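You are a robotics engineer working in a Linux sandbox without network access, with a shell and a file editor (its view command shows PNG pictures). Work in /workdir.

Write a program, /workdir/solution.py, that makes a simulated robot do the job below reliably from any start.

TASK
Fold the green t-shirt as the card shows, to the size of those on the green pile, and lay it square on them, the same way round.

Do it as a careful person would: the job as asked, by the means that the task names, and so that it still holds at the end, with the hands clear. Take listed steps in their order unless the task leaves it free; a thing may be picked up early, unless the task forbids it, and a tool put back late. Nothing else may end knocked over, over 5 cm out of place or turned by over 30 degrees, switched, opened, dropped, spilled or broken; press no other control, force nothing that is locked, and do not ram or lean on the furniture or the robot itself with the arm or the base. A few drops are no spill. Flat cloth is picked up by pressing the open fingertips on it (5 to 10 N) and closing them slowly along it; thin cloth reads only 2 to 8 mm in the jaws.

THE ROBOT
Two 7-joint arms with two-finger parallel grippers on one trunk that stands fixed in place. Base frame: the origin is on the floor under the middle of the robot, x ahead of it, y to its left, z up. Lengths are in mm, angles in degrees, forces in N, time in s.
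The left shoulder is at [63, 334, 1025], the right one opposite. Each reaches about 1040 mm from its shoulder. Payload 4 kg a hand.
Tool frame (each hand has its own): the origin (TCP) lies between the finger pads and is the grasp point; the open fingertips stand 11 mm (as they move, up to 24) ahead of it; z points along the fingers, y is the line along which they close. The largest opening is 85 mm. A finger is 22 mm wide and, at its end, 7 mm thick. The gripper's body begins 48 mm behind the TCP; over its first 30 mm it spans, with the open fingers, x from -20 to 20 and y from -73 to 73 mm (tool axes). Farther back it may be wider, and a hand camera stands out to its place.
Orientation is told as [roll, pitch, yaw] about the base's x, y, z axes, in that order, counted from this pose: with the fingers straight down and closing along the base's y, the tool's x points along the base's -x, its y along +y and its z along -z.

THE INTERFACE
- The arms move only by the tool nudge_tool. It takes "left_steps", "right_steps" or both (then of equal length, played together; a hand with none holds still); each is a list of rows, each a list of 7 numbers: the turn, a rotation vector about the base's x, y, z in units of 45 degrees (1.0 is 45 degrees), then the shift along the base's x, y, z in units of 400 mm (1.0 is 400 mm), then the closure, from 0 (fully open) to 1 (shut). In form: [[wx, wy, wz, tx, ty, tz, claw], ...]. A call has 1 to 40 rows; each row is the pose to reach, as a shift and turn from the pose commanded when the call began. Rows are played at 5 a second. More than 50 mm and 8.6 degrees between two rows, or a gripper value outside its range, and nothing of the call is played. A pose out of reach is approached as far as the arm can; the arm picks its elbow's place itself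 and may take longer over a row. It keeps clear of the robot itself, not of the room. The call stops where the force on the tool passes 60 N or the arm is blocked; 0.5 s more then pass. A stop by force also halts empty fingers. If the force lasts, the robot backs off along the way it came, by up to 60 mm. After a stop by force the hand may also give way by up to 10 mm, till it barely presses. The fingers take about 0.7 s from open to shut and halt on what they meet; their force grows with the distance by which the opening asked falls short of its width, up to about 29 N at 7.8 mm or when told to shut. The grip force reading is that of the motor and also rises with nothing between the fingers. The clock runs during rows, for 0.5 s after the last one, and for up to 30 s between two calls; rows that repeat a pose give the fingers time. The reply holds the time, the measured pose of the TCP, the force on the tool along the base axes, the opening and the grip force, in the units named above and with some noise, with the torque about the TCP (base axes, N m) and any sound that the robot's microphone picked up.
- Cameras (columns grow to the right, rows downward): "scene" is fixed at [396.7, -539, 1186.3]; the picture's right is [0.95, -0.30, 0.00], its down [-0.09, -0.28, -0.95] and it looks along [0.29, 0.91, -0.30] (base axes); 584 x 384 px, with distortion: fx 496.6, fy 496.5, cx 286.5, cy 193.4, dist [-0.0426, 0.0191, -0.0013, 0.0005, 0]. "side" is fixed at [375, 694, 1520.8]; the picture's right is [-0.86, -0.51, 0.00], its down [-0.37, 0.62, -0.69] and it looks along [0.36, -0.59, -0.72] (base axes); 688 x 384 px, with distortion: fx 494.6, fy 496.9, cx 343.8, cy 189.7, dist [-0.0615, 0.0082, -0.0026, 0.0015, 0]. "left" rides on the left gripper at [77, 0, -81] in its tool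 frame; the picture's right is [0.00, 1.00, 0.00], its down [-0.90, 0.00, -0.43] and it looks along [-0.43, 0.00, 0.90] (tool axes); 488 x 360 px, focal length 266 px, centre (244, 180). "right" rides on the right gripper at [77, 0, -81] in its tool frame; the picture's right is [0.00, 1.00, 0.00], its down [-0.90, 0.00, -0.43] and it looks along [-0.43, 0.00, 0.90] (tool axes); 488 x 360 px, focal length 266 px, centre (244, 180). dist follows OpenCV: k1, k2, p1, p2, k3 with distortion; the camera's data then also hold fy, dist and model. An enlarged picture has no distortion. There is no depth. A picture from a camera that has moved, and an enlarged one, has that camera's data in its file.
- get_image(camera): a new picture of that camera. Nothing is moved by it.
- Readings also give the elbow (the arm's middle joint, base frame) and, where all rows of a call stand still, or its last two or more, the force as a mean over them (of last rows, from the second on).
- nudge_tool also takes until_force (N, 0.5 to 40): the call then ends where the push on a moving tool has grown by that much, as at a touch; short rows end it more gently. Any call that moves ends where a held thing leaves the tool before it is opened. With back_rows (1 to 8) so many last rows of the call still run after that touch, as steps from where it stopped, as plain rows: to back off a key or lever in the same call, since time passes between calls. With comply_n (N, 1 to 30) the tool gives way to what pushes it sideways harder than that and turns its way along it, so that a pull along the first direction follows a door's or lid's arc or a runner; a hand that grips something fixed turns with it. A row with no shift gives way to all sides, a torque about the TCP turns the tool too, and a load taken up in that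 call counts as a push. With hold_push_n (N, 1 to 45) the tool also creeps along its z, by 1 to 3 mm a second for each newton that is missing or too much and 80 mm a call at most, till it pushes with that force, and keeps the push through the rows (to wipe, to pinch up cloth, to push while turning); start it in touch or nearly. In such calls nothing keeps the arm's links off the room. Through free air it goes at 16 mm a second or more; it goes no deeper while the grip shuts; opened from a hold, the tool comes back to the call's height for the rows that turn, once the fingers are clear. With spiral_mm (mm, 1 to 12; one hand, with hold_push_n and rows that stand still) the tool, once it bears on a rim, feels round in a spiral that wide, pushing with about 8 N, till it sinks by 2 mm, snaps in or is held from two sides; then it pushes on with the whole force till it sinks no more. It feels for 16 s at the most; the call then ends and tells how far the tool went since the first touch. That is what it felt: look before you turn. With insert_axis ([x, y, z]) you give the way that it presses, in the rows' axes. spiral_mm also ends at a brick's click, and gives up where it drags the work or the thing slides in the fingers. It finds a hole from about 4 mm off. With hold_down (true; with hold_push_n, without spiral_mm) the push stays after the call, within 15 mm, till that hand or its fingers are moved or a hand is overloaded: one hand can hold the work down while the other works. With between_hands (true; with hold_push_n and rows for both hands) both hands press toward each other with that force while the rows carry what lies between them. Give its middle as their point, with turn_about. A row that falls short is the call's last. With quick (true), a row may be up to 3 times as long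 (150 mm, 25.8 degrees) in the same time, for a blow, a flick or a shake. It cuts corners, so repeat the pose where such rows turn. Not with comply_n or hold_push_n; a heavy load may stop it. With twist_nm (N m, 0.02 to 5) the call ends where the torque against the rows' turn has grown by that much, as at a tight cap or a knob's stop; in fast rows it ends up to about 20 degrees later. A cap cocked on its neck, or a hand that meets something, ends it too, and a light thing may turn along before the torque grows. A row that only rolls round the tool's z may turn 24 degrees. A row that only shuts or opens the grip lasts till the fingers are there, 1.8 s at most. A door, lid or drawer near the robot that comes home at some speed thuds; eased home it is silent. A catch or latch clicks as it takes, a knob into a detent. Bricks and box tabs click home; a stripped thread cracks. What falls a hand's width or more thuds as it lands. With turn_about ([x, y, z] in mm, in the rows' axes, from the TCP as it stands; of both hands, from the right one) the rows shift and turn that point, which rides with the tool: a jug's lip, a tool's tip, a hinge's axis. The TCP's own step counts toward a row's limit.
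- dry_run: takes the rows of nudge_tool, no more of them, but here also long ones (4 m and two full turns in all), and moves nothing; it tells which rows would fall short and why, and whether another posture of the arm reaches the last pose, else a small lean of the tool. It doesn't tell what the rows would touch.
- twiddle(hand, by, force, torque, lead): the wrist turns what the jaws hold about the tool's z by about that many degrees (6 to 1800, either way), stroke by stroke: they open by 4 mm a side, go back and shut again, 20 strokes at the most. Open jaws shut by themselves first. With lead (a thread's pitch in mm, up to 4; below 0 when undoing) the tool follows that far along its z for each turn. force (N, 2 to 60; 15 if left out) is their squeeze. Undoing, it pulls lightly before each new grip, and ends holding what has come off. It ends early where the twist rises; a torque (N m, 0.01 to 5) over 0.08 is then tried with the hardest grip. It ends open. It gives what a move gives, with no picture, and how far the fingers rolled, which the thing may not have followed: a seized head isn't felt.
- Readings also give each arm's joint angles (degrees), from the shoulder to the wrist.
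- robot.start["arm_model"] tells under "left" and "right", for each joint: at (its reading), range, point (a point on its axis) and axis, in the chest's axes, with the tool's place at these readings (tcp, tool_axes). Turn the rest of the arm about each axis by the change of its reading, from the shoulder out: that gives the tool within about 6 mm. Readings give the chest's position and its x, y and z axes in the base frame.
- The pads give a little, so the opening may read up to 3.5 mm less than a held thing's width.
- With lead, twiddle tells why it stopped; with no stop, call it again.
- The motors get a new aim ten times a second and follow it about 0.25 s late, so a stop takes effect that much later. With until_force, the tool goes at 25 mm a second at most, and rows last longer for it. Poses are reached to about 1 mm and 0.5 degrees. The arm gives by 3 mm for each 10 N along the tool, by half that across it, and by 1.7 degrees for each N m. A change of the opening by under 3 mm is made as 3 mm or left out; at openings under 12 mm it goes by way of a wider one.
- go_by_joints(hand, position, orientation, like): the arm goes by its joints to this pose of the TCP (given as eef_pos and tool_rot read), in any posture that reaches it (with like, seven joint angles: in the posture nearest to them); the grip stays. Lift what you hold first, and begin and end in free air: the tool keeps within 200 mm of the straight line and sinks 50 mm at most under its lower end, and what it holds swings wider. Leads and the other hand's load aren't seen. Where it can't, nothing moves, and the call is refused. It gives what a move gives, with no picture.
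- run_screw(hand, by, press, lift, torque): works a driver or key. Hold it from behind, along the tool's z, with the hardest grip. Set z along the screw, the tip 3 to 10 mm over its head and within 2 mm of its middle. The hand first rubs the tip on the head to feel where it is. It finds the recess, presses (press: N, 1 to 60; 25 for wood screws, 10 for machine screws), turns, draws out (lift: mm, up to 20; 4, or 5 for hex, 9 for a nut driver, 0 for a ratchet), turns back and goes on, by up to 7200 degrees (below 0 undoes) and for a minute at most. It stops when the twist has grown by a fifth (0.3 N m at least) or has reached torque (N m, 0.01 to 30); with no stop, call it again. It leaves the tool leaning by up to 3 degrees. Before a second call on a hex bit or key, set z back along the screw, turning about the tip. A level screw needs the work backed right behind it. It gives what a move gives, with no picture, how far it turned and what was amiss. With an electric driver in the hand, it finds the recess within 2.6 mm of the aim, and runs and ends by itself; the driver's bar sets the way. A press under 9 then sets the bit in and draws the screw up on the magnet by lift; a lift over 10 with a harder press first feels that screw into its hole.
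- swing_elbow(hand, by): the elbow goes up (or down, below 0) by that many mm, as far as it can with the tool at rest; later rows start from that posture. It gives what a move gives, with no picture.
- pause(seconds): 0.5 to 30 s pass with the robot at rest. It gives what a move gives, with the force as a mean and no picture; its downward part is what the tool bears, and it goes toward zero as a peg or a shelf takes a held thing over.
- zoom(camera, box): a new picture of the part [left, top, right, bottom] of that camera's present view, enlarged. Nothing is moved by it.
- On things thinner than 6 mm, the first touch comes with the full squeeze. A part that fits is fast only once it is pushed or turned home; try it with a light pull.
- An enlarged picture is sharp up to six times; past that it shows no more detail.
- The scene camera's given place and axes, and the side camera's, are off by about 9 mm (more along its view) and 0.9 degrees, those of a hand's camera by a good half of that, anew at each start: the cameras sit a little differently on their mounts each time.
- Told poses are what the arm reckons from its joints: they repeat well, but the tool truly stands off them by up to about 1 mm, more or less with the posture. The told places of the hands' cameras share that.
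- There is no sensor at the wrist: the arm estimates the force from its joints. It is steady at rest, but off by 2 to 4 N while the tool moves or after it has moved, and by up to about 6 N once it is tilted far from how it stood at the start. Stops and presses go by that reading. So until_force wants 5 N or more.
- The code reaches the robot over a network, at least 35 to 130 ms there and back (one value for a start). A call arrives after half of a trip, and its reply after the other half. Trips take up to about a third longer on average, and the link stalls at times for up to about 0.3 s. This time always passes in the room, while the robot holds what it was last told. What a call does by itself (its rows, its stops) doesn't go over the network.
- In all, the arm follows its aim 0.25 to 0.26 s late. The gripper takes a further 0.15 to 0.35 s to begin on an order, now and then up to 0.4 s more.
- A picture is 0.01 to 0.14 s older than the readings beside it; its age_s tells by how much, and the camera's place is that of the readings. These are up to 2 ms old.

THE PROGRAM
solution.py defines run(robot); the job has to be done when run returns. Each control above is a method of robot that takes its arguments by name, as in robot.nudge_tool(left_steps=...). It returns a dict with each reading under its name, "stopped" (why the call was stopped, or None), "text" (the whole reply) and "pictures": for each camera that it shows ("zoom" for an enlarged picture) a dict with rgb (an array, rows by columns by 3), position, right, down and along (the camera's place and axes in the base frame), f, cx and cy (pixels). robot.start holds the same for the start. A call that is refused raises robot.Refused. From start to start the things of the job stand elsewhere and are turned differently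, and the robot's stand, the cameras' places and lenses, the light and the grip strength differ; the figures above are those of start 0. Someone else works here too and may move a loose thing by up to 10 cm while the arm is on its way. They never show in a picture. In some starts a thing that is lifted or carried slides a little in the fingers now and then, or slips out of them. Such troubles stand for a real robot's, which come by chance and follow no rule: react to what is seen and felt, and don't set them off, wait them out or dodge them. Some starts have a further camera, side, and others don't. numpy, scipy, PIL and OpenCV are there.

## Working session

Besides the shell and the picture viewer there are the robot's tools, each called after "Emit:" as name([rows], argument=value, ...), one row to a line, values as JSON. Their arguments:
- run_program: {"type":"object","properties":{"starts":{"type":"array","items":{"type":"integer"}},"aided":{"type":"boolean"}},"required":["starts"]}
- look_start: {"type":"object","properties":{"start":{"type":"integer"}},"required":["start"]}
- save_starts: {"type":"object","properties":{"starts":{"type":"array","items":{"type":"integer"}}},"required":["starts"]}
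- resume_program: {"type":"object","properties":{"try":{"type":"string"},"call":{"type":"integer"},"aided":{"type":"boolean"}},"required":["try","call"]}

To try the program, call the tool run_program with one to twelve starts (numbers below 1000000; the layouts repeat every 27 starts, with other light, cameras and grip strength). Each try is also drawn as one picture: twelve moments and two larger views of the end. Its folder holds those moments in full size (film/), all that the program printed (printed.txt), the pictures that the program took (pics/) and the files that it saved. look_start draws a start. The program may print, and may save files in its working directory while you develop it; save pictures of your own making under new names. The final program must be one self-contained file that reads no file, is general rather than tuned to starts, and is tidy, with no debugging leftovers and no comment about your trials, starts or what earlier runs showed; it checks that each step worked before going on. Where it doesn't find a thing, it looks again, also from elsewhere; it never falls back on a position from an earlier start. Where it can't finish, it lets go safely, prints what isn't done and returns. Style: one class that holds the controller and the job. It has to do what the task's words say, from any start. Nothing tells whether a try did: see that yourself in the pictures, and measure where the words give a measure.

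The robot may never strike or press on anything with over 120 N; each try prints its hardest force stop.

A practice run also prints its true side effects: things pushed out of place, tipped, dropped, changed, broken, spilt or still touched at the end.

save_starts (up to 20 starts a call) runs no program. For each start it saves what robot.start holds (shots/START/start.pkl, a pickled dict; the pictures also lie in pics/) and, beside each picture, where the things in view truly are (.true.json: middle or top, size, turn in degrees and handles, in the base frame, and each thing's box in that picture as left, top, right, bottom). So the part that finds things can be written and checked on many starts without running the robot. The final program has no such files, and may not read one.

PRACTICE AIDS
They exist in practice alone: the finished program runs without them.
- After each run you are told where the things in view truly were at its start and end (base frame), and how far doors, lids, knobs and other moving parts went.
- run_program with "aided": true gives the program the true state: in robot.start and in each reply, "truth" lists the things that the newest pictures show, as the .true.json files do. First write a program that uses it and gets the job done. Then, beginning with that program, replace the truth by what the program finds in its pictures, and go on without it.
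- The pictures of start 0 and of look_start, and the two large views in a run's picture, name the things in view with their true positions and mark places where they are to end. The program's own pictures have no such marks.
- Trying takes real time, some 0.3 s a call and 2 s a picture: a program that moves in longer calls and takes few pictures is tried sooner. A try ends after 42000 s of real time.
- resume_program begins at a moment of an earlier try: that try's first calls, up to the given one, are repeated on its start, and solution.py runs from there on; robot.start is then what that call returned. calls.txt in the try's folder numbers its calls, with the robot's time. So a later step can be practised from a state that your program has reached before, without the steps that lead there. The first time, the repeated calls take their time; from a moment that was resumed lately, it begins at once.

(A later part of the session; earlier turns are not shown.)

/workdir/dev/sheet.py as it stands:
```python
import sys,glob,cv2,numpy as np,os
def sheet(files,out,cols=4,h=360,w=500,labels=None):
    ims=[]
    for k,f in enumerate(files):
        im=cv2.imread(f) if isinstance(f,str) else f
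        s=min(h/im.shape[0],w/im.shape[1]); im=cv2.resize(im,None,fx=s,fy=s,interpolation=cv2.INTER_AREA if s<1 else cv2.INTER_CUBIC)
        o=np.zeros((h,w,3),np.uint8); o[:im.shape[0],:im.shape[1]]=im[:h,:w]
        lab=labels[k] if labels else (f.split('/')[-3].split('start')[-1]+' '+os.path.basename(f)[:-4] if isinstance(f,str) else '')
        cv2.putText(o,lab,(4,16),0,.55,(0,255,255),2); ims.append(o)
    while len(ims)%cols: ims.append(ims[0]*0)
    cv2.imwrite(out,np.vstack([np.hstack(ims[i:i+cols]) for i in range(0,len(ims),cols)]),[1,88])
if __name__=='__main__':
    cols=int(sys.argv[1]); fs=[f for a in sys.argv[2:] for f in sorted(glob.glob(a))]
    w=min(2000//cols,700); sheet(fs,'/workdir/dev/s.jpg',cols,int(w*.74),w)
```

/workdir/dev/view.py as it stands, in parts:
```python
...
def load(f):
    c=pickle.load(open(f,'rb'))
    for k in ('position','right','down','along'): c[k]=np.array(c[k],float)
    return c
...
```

View /workdir/dev/s.jpg

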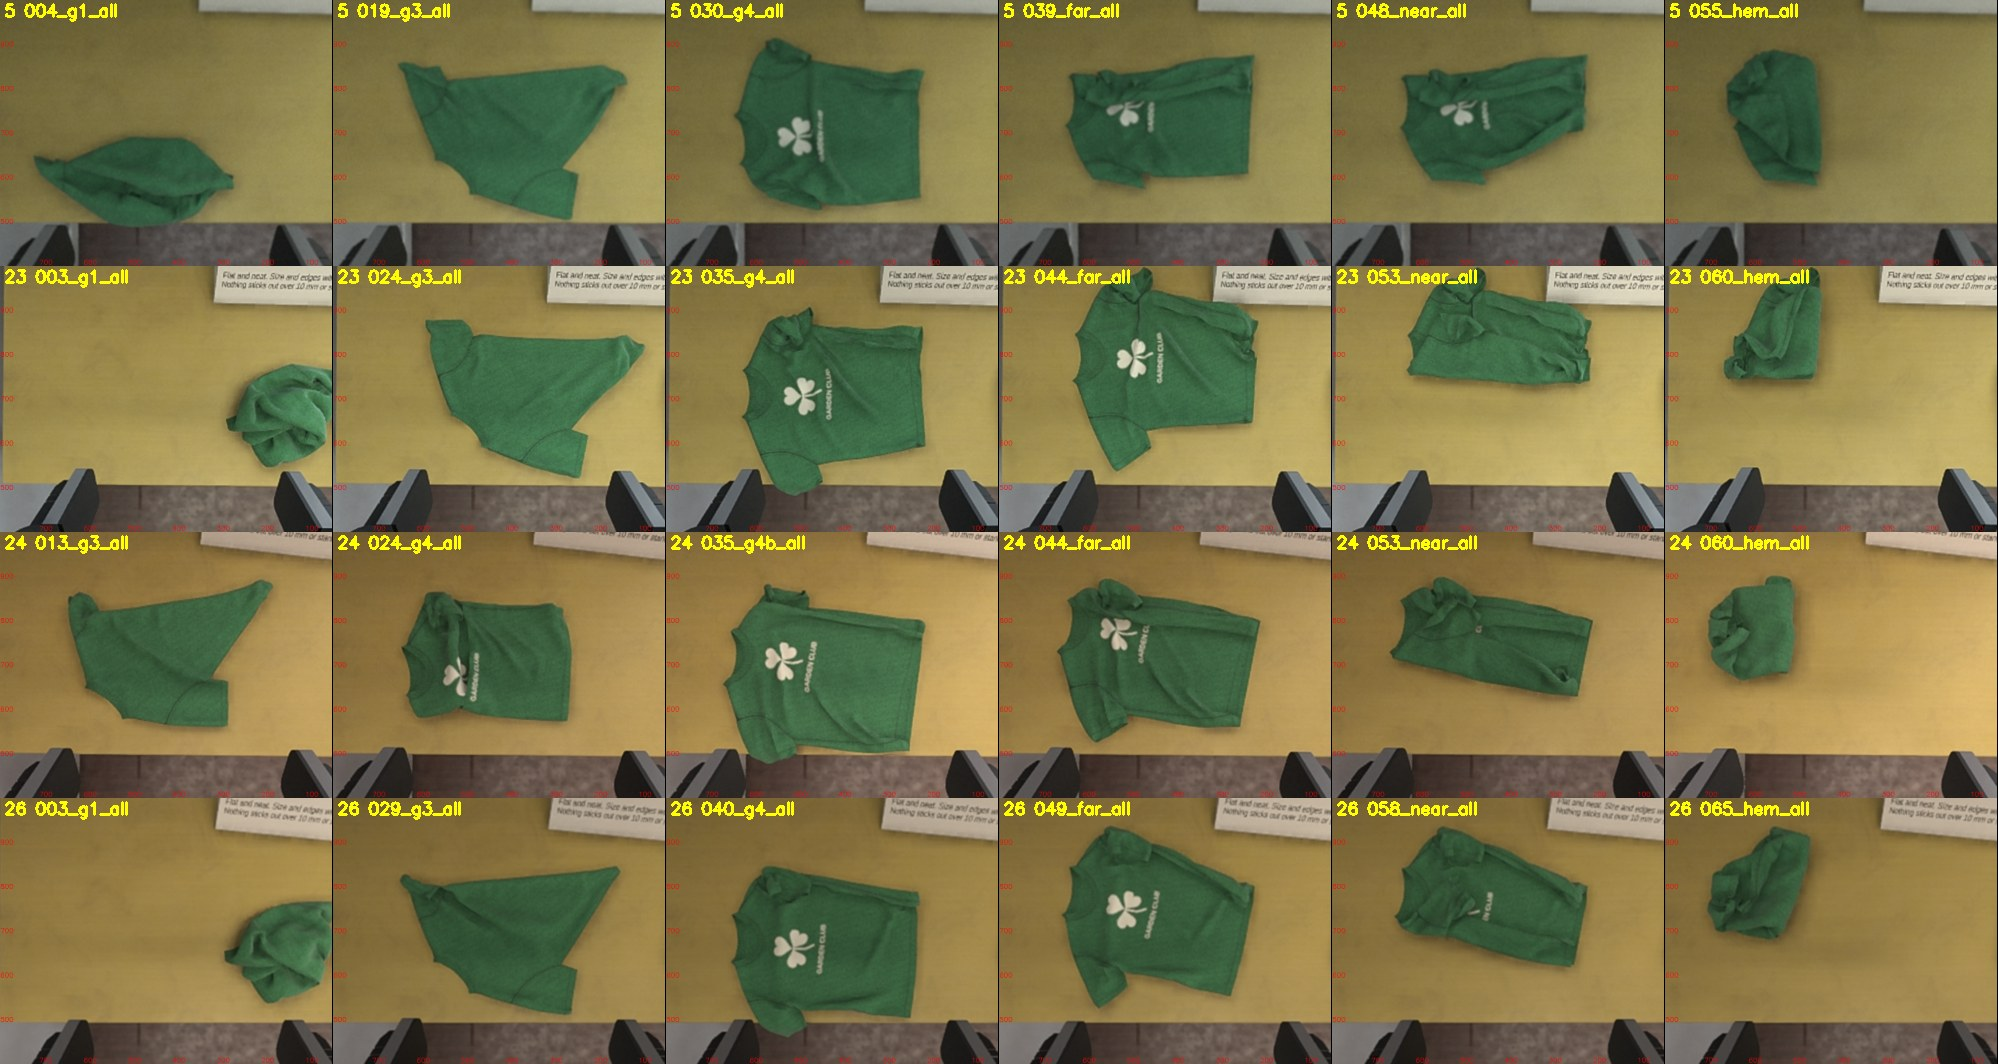

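```bash
cd /workdir; R=runs/009_start; ls ${R}23/my | tr '\n' ' '; python3 dev/view.py 5 r "${R}23/my/02[5-9]*" "${R}23/my/03[0-46-9]*" "${R}23/my/04[0-35-6]*"; grep -A14 "SURVEY g3" ${R}23/log.txt | cut -c1-220
```

```text
001_g1_above.pkl 002_g1_shut.pkl 003_g1_all.pkl 004_g1_z0.pkl 005_g1_z1.pkl 006_g2_above.pkl 007_g2_shut.pkl 008_g2_end.pkl 009_g2_all.pkl 010_g2_z0.pkl 011_g2_z1.pkl 012_g2_above.pkl 013_g2_shut.pkl 014_g2_end.pkl 015_g2_all.pkl 016_g2_z0.pkl 017_g2_z1.pkl 018_g3_above.pkl 019_g3_above.pkl 020_g3_shut.pkl 021_g3_shut.pkl 022_g3_end.pkl 023_g3_end.pkl 024_g3_all.pkl 025_g3_z0.pkl 026_g3_z1.pkl 027_g4_above.pkl 028_g4_above.pkl 029_g4_shut.pkl 030_g4_shut.pkl 031_g4_hang.pkl 032_g4_hang.pkl 033_g4_end.pkl 034_g4_end.pkl 035_g4_all.pkl 036_g4_z0.pkl 037_g4_z1.pkl 038_far_above.pkl 039_far_above.pkl 040_far_shut.pkl 041_far_shut.pkl 042_far_end.pkl 043_far_end.pkl 044_far_all.pkl 045_far_z0.pkl 046_far_z1.pkl 047_near_above.pkl 048_near_above.pkl 049_near_shut.pkl 050_near_shut.pkl 051_near_end.pkl 052_near_end.pkl 053_near_all.pkl 054_near_z0.pkl 055_near_z1.pkl 056_hem_above.pkl 057_hem_shut.pkl 058_hem_mid.pkl 059_hem_end.pkl 060_hem_all.pkl 061_hem_z0.pkl 062_hem_z1.pkl 063_turn_above.pkl 064_turn_shut.pkl 065_turn_hang.pkl 066_turn_hang.pkl SURVEY g3 {'own_corners': [[684.0, 322.0, 743.0], [815.0, 128.0, 742.0], [514.0, 262.0, 751.0], [854.0, 601.0, 746.0]], 'neck': [622.0, 495.0, 742.0], 'lies_open': 0.69, 'top_z': 764.0}
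  pinch left [525. 267.] 24 0 30 0
  pinch right [812. 137.] 56 39 30 0
#58 t=102.6 real=3140 l:[523.6, 267.2, 789.5] Fz-0.4 o30.4 g0.1 r:[805.9, 131.2, 789.1] Fz-2.7 o29.6 g0.1 
#61 t=103.9 real=3156 l:[523.6, 267.5, 766.3] Fz1.6 o30.4 g0.2 r:[807.0, 131.5, 767.6] Fz1.0 o30.0 g0.2 
#62 t=106.1 real=3218 l:[525.5, 266.6, 766.3] Fz5.6 o3.2 g14.9 r:[808.8, 135.0, 767.9] Fz5.1 o3.6 g43.8 
D 330
#65 t=109.4 real=3310 l:[496.7, 552.7, 1178.5] Fz-0.1 o3.2 g14.1 r:[497.8, 231.3, 1090.9] Fz-0.3 o3.6 g43.8 
#68 t=113.3 real=3406 l:[859.7, 552.6, 770.2] Fz1.7 o3.2 g14.3 r:[774.8, 229.4, 769.7] Fz3.3 o3.6 g43.9 
#71 t=116.8 real=3498 l:[859.9, 553.2, 879.9] Fz0.1 o30.4 g0.1 r:[773.8, 228.4, 876.4] Fz-2.1 o29.6 g0.1 
#72 t=120.6 real=3552 l:[501.5, 401.1, 1226.9] Fz0.0 o85.2 g0.1 r:[429.6, -200.0, 1044.1] Fz-2.9 o85.2 g0.1 
SURVEY g4 {'own_corners': [[587.0, 226.0, 757.0], [819.0, 246.0, 757.0], [815.0, 503.0, 765.0], [472.0, 536.0, 709.0]], 'neck': [702.0, 623.0, 742.0], 'lies_open': 0.84, 'top_z': 780.0}
frame [702. 623.] -89.85194921965567 [array([-116.,  397.]), array([116., 377.]), array([113., 120.]), array([-230.,   86.])]
  pinch left [799. 493.] 0 11 30 0
  pinch right [810. 260.] 26 53 30 0
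```

View /workdir/dev/s.jpg

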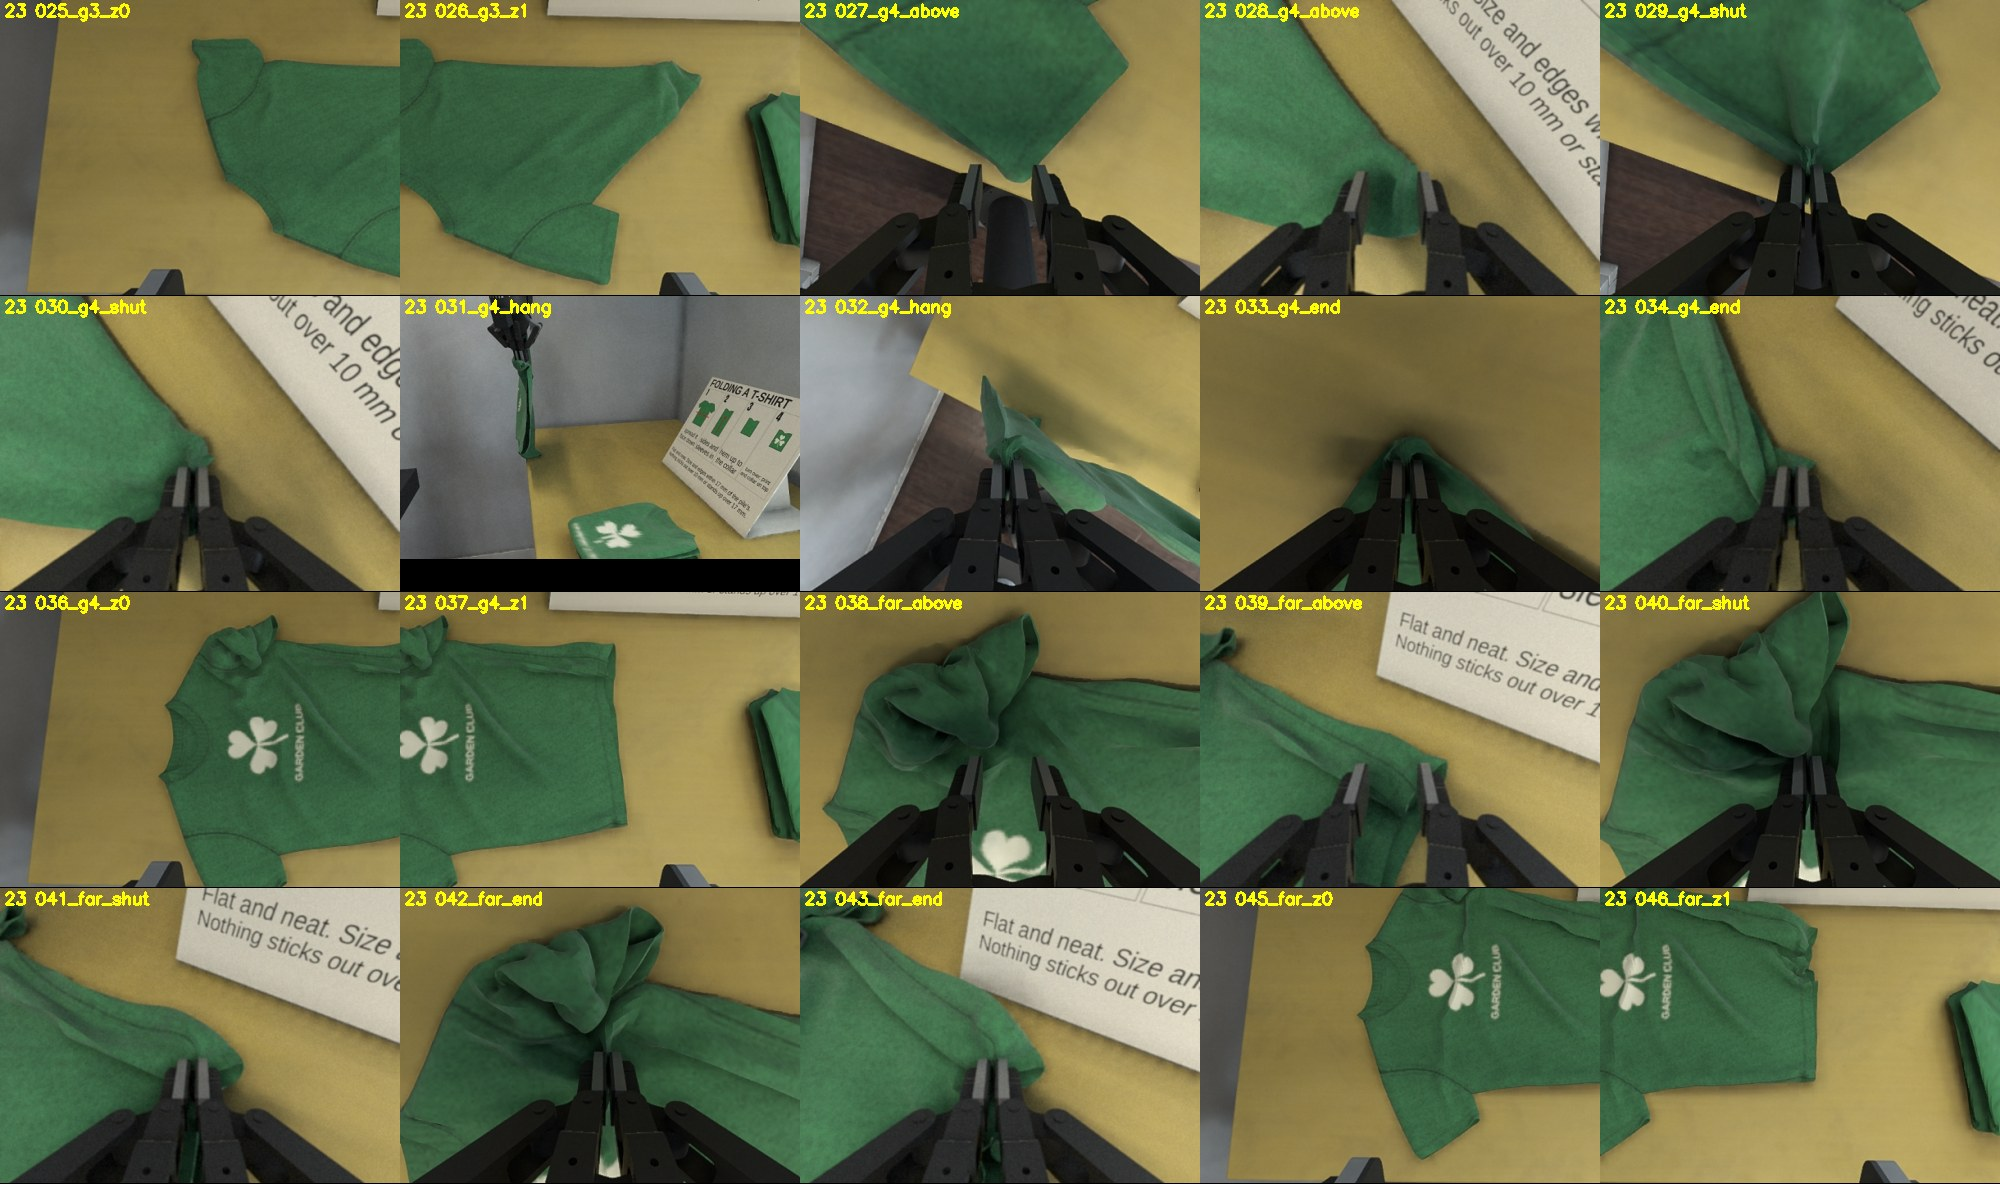

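```bash
cd /workdir; R=runs/009_start; python3 dev/view.py 3 r "${R}23/my/038*" "${R}23/my/037*" "${R}23/my/046*" "${R}24/my/036*" "${R}24/my/037*" "${R}24/my/038*" "${R}26/my/041*" "${R}26/my/042*" "${R}5/my/031*"; python3 -c "
import pickle;c=pickle.load(open('runs/009_start23/my/037_g4_z1.pkl','rb'));print(c['rgb'].shape,c['f'],c['truth'])"
```

```text
(360, 488, 3) 531.9 {'name': 'green t-shirt', 'centre': [702.0, 441.0, 745.0], 'corners': [[472.0, 536.0, 709.0], [587.0, 221.0, 747.0], [851.0, 235.0, 756.0], [754.0, 639.0, 742.0]], 'top_z': 780.0, 'own_corners': [[587.0, 226.0, 757.0], [819.0, 246.0, 757.0], [815.0, 503.0, 765.0], [472.0, 536.0, 709.0]], 'lies_open': 0.84, 'neck': [702.0, 623.0, 742.0]}
```

View /workdir/dev/s.jpg

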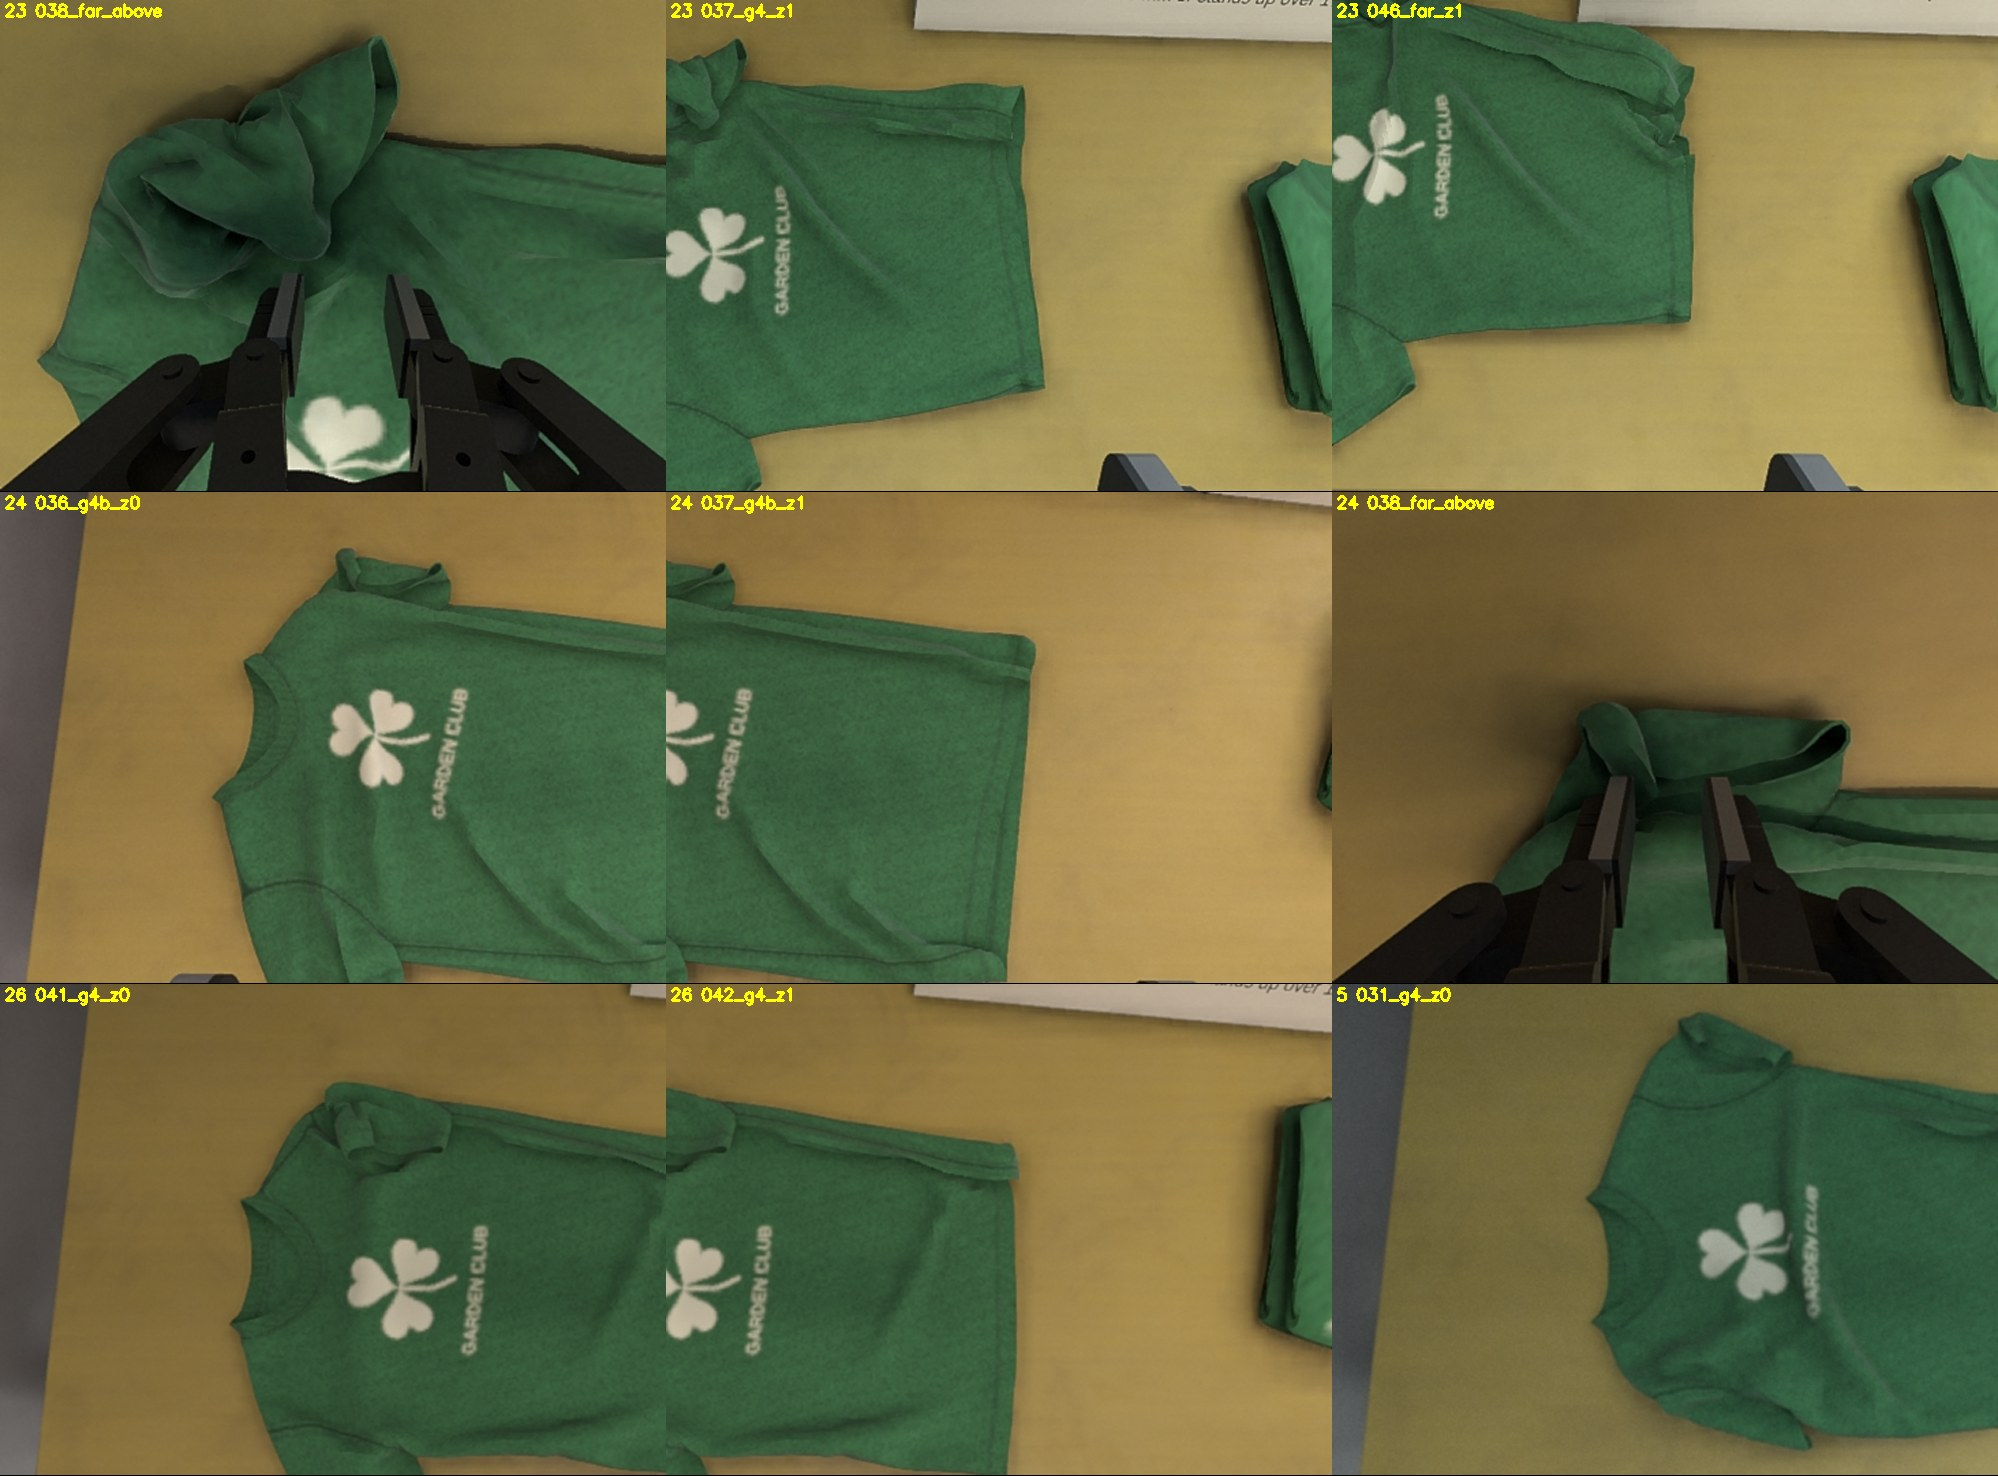

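```bash
cd /workdir; R=runs/009_start; python3 dev/view.py 5 r "${R}26/my/05[2-9]*" "${R}26/my/06[0-4]*" "${R}26/my/06[6-9]*" "${R}26/my/07*" ; grep -A32 "SURVEY far" ${R}26/log.txt | cut -c1-200
```

```text
SURVEY far {'own_corners': [[555.0, 283.0, 753.0], [764.0, 245.0, 748.0], [873.0, 548.0, 761.0], [539.0, 578.0, 741.0]], 'neck': [791.0, 642.0, 742.0], 'lies_open': 0.8, 'top_z': 777.0}
frame [791. 642.] -102.69030388999172 [array([-151.,  402.]), array([ 61., 393.]), array([101.,  74.]), array([-232.,  118.])]
  pinch left [542. 591.] 77 0 22 0
  pinch right [567. 295.] 77 22 22 0
#102 t=150.9 real=3623 l:[541.2, 591.3, 789.6] Fz0.5 o22.4 g0.1 r:[566.9, 291.6, 792.1] Fz-0.9 o22.4 g0.1 
#105 t=152.7 real=3656 l:[541.8, 591.3, 766.4] Fz2.9 o22.4 g0.2 r:[566.3, 290.7, 768.0] Fz1.1 o22.4 g0.8 
#106 t=154.8 real=3721 l:[543.2, 591.6, 766.5] Fz6.7 o2.1 g27.8 r:[568.0, 292.3, 767.7] Fz4.1 o5.6 g4.8 
#107 t=156.0 real=3766 l:[543.0, 591.7, 766.6] Fz3.7 o2.1 g27.6 r:[567.9, 292.3, 767.8] Fz2.3 o5.6 g4.8 
#108 t=157.2 real=3815 l:[541.3, 592.0, 767.0] Fz0.6 o2.1 g28.0 r:[567.2, 292.1, 767.9] Fz0.3 o5.2 g4.9 
#111 t=161.1 real=3939 l:[815.2, 520.1, 775.9] Fz-1.4 o2.1 g27.8 r:[666.3, 265.4, 775.6] Fz-1.0 o5.2 g4.3 
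#114 t=164.7 real=4001 l:[814.9, 521.0, 885.7] Fz-1.8 o25.9 g0.0 r:[667.0, 265.8, 885.6] Fz-1.6 o26.2 g0.1 
#115 t=168.3 real=4011 l:[500.6, 400.1, 1226.5] Fz-1.5 o85.0 g0.1 r:[429.1, -200.2, 1046.1] Fz-1.3 o85.0 g0.0 
SURVEY near {'own_corners': [[665.0, 260.0, 757.0], [762.0, 245.0, 748.0], [869.0, 549.0, 757.0], [803.0, 529.0, 752.0]], 'neck': [787.0, 643.0, 742.0], 'lies_open': 0.59, 'top_z': 776.0}
  pinch left [716. 266.] 74 0 80 0
#119 t=171.5 real=4029 l:[713.6, 266.8, 779.2] Fz-0.2 o79.1 g0.0 
#121 t=172.5 real=4051 l:[714.4, 267.2, 758.7] Fz2.8 o79.4 g1.0 
#122 t=176.1 real=4143 l:[716.8, 267.8, 768.8] Fz12.9 o7.3 g8.1 
#123 t=177.3 real=4178 l:[718.1, 267.6, 768.5] Fz10.7 o4.9 g28.1 
#125 t=179.6 real=4243 l:[748.9, 458.3, 922.9] Fz-2.2 o4.5 g27.6 
#127 t=181.8 real=4321 l:[786.1, 649.0, 778.9] Fz5.9 o4.5 g27.8 
#129 t=186.4 real=4465 l:[784.3, 647.6, 884.8] Fz-1.7 o80.5 g0.1 
#130 t=189.9 real=4475 l:[499.8, 399.6, 1218.1] Fz-0.4 o84.3 g0.1 r:[429.2, -199.7, 1046.1] Fz-0.9 o85.0 g0.1 
SURVEY hem {'own_corners': [[750.0, 648.0, 766.0], [730.0, 618.0, 778.0], [869.0, 556.0, 756.0], [803.0, 536.0, 753.0]], 'neck': [786.0, 642.0, 741.0], 'lies_open': 0.27, 'top_z': 801.0}
  pinch left [781. 617.] 79 29 70 0
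#134 t=193.7 real=4509 l:[778.8, 616.2, 777.4] Fz-0.3 o70.0 g0.5 
#136 t=194.6 real=4540 l:[778.6, 615.7, 767.8] Fz4.2 o70.7 g1.2 
#137 t=197.6 real=4628 l:[780.2, 620.0, 772.9] Fz12.1 o28.0 g4.1 
#138 t=199.2 real=4685 l:[782.4, 619.8, 772.9] Fz10.2 o10.1 g27.4 
#140 t=201.2 real=4741 l:[750.8, 462.9, 1012.9] Fz-2.8 o9.4 g26.3 
{'name': 'green t-shirt', 'centre': [750.0, 457.0, 937.0], 'corners': [[669.0, 441.0, 952.0], [775.0, 382.0, 913.0], [803.0, 526.0, 1008.0], [741.0, 546.0, 975.0]], 'top_z': 1042.0, 'own_corners': [[7
```

View /workdir/dev/s.jpg

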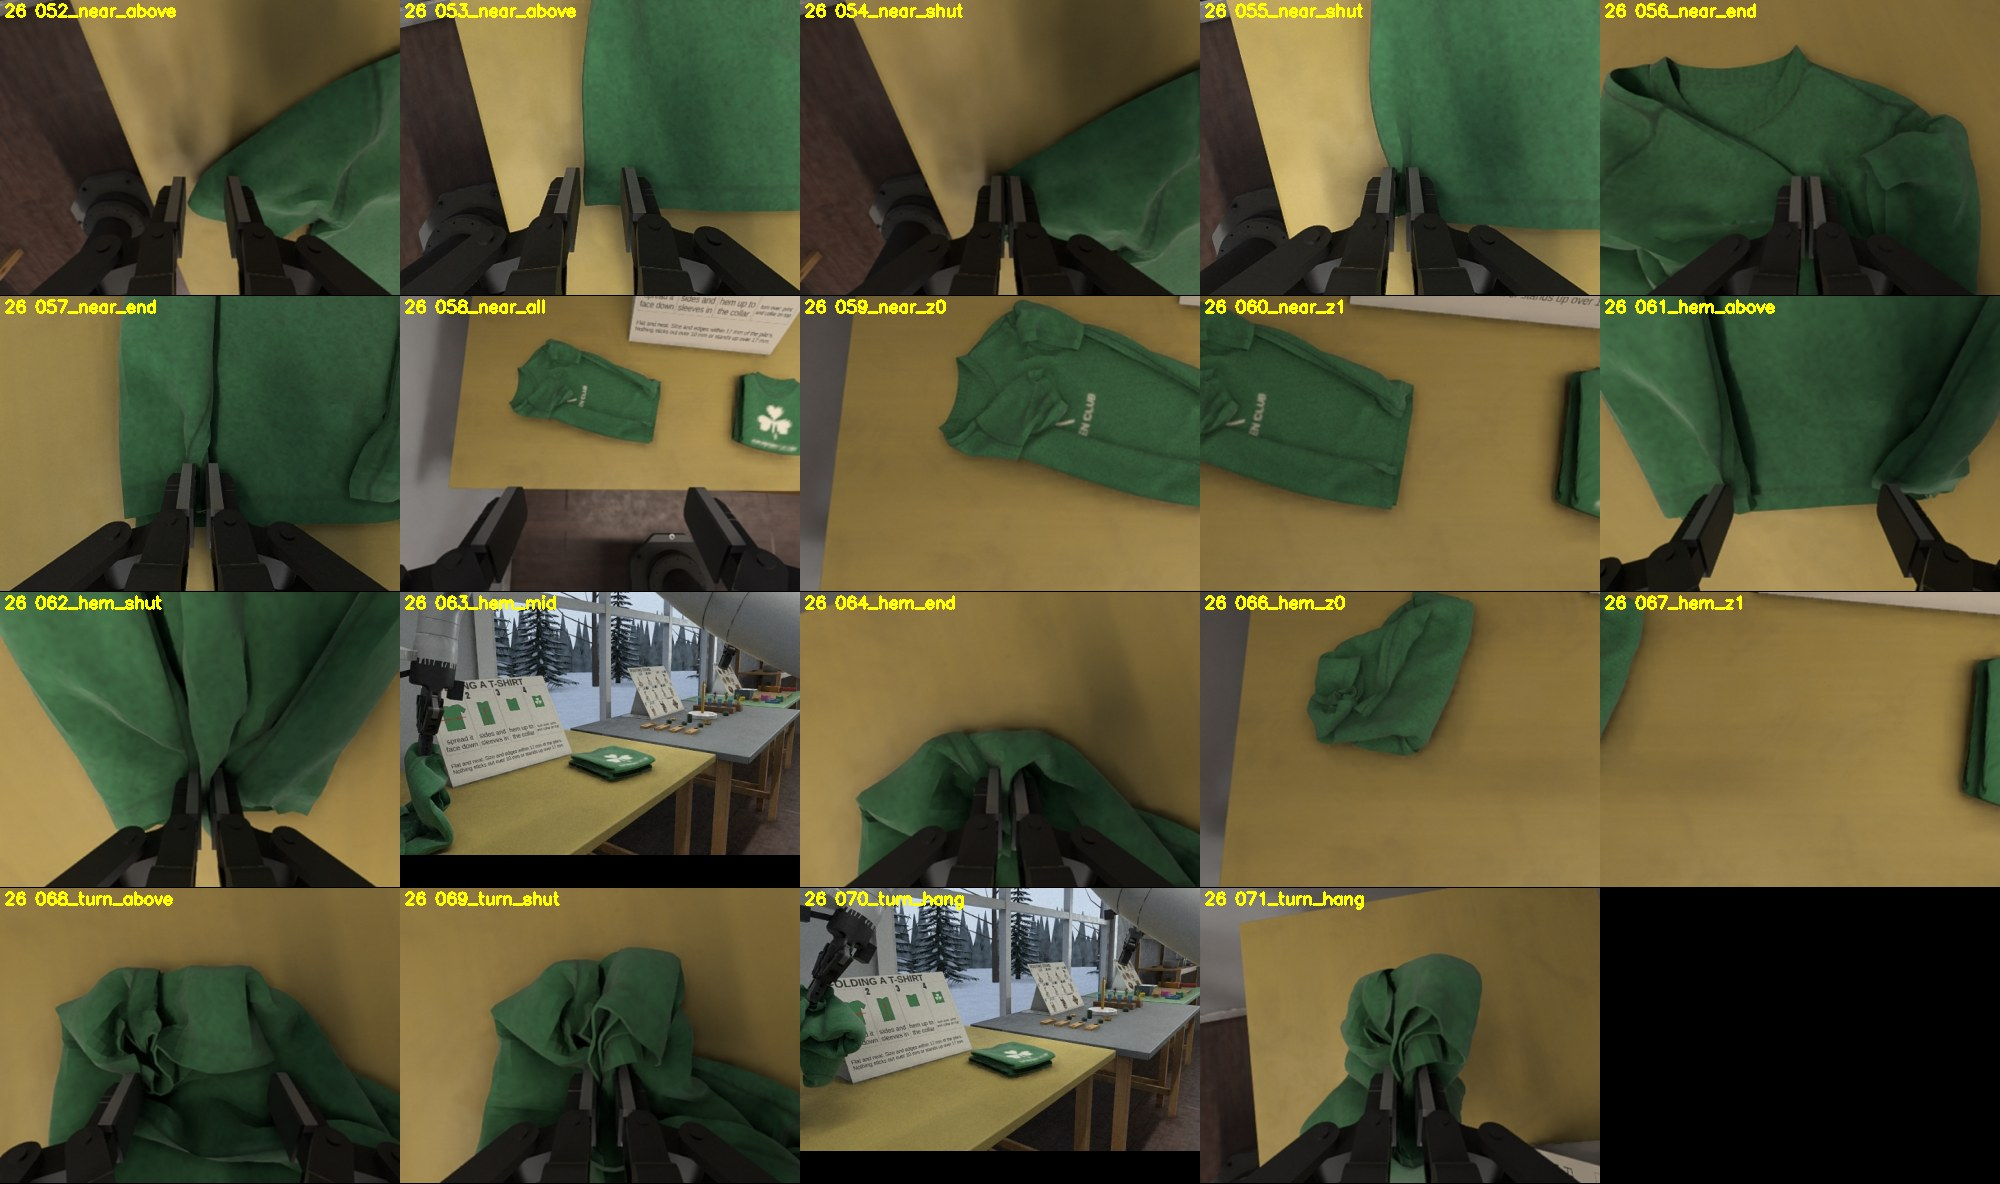

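```bash
cd /workdir; R=runs/009_start; python3 dev/view.py 5 r "${R}5/my/*hem_[asme]*" "${R}23/my/*hem_[asme]*" "${R}10/my/*hem_[asme]*" "${R}5/my/*hem_z0*" "${R}23/my/*hem_z0*" "${R}10/my/*hem_z0*" "${R}5/my/*turn_shut*" "${R}23/my/*turn_shut*"; for k in 5 23 10; do grep -A8 "SURVEY near" ${R}$k/log.txt | tail -8| cut -c1-120; done
```

```text
  pinch left [760. 253.] 0 1 36 0
#95 t=141.8 real=3658 l:[759.7, 253.3, 793.3] Fz-1.7 o36.3 g0.1 
#97 t=143.0 real=3675 l:[759.5, 253.9, 770.7] Fz0.5 o36.3 g0.0 
#98 t=145.2 real=3734 l:[762.0, 254.5, 766.3] Fz6.3 o3.1 g43.1 
#100 t=147.4 real=3805 l:[757.6, 440.3, 928.0] Fz-1.4 o3.1 g42.6 
#102 t=150.4 real=3903 l:[756.0, 633.9, 780.0] Fz-1.5 o3.1 g42.3 
#104 t=154.0 real=3963 l:[756.7, 634.5, 890.2] Fz0.2 o36.3 g0.1 
#105 t=157.5 real=3973 l:[500.9, 399.1, 1225.1] Fz-1.2 o85.2 g0.0 r:[430.0, -199.3, 1049.6] Fz0.2 o85.2 g0.1 
  pinch left [786. 264.] 1 6 36 0
#106 t=166.8 real=4246 l:[784.4, 264.2, 790.8] Fz0.7 o36.4 g0.0 
#108 t=167.9 real=4267 l:[783.8, 265.3, 769.0] Fz2.6 o36.4 g0.1 
#109 t=170.7 real=4351 l:[785.2, 264.7, 768.0] Fz5.6 o4.8 g6.4 
#111 t=173.8 real=4438 l:[781.6, 447.2, 926.4] Fz1.2 o4.8 g5.8 
#113 t=177.0 real=4530 l:[778.0, 637.3, 783.2] Fz1.9 o4.8 g5.4 
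#115 t=179.9 real=4594 l:[777.5, 638.3, 893.5] Fz-0.3 o35.6 g0.0 
#116 t=183.6 real=4606 l:[502.9, 399.1, 1227.2] Fz0.0 o84.8 g0.1 r:[429.0, -201.9, 1042.3] Fz-0.7 o84.8 g0.1 
  pinch left [696. 270.] -10 0 36 0
#92 t=141.1 real=3786 l:[695.5, 269.4, 790.4] Fz-0.5 o36.3 g0.0 
#94 t=142.2 real=3805 l:[695.4, 269.7, 768.4] Fz-2.0 o36.3 g0.2 
#95 t=145.4 real=3907 l:[698.3, 268.9, 766.5] Fz7.8 o4.3 g14.5 
#97 t=148.5 real=3992 l:[725.6, 455.1, 925.3] Fz-1.5 o3.5 g36.0 
#99 t=151.0 real=4064 l:[756.9, 646.3, 778.4] Fz-1.7 o3.5 g35.9 
#101 t=154.0 real=4137 l:[756.7, 646.1, 889.4] Fz-1.3 o36.3 g0.1 
#102 t=158.3 real=4148 l:[500.6, 400.8, 1223.3] Fz-2.0 o85.0 g0.1 r:[428.1, -199.8, 1044.7] Fz-0.9 o85.0 g0.1 
```

View /workdir/dev/s.jpg

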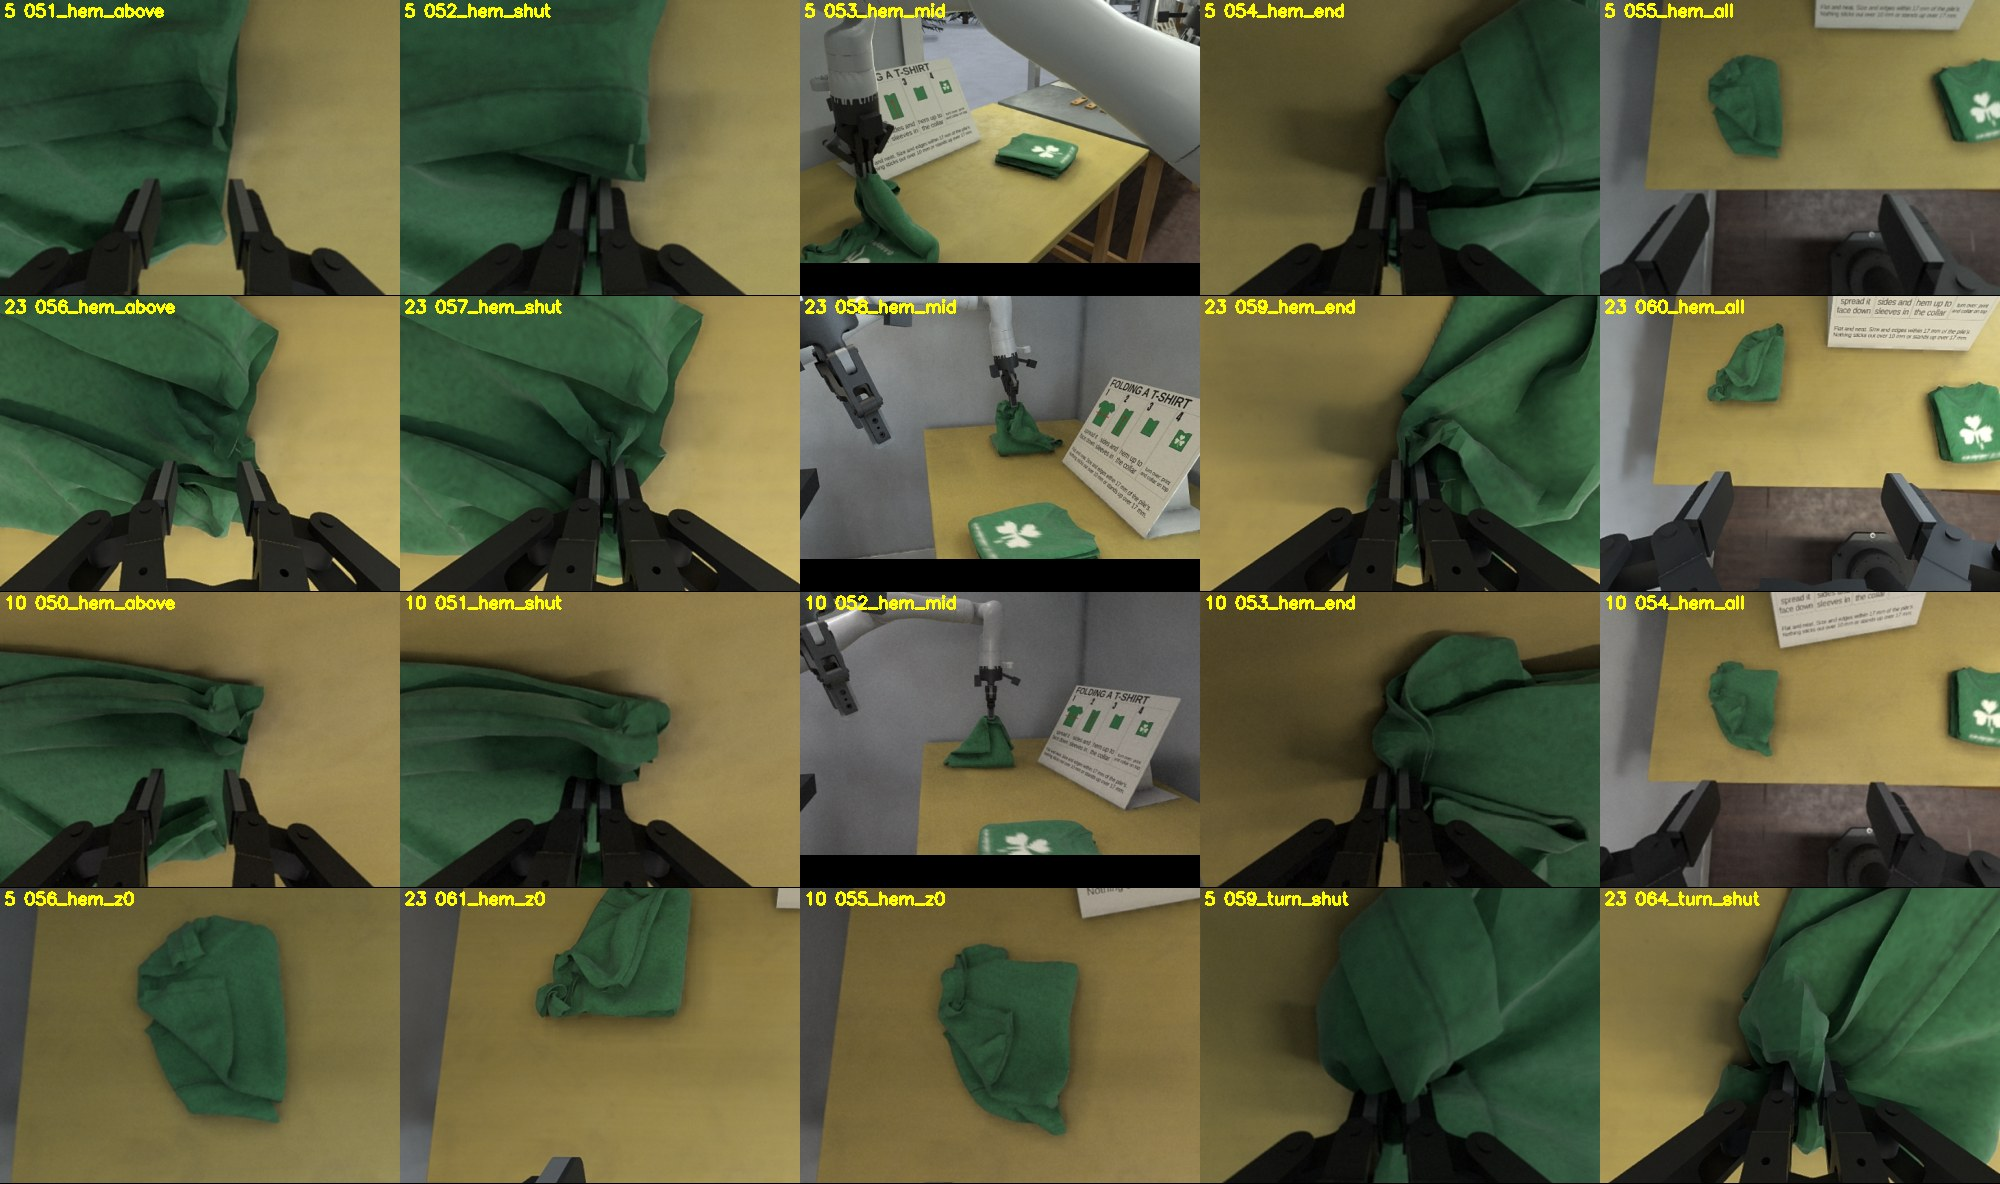

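```bash
cd /workdir
python3 - <<'EOF'
import json,glob,numpy as np
for k in range(27):
    T={}
    for f in glob.glob(f'shots/{k}/pics/*.true.json'):
        d=json.load(open(f)); d=d if isinstance(d,list) else d.get('things',d)
        for t in d: T[t['name']+str(round(t['centre'][2]) if 'folded' in t['name'] else '')]=t
    if k==0: print(T.get('folding card'))
    c=T.get('folding card'); p=T.get('folded green t-shirt771')
    s=f'{k:2d} '
    if c:
        a=np.radians(c['yaw'] if 'yaw' in c else c['turn']); u=np.array([np.cos(a),np.sin(a)]); n=np.array([-u[1],u[0]]); m=np.array(c['centre'][:2])
        s+=f"card {m} size {c['size']} foot L {(m-n*c['size'][1]/2-u*210).round()} R {(m-n*c['size'][1]/2+u*210).round()}"
    if p: s+=f" pile {p['centre'][:2]} {p.get('yaw',p.get('turn'))}"
    print(s)
EOF
```

```text
None
 0  pile [664.0, -128.0] -84.0
 1  pile [646.0, -72.0] -84.0
 2  pile [689.0, -126.0] -75.0
 3  pile [647.0, -111.0] -96.0
 4  pile [658.0, -120.0] -95.0
 5  pile [734.0, -88.0] -77.0
 6  pile [688.0, -105.0] -81.0
 7  pile [655.0, -141.0] -85.0
 8  pile [708.0, -83.0] -68.0
 9  pile [683.0, -143.0] -72.0
10  pile [714.0, -120.0] -97.0
11  pile [660.0, -104.0] -74.0
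12 
13 
14  pile [645.0, -141.0] -94.0
15  pile [721.0, -68.0] -107.0
16  pile [682.0, -117.0] -57.0
17  pile [688.0, -96.0] -76.0
18 
19  pile [659.0, -124.0] -96.0
20  pile [719.0, -115.0] -73.0
21  pile [682.0, -129.0] -83.0
22  pile [641.0, -98.0] -88.0
23  pile [678.0, -59.0] -83.0
24  pile [718.0, -110.0] -107.0
25 
26  pile [707.0, -69.0] -101.0
```

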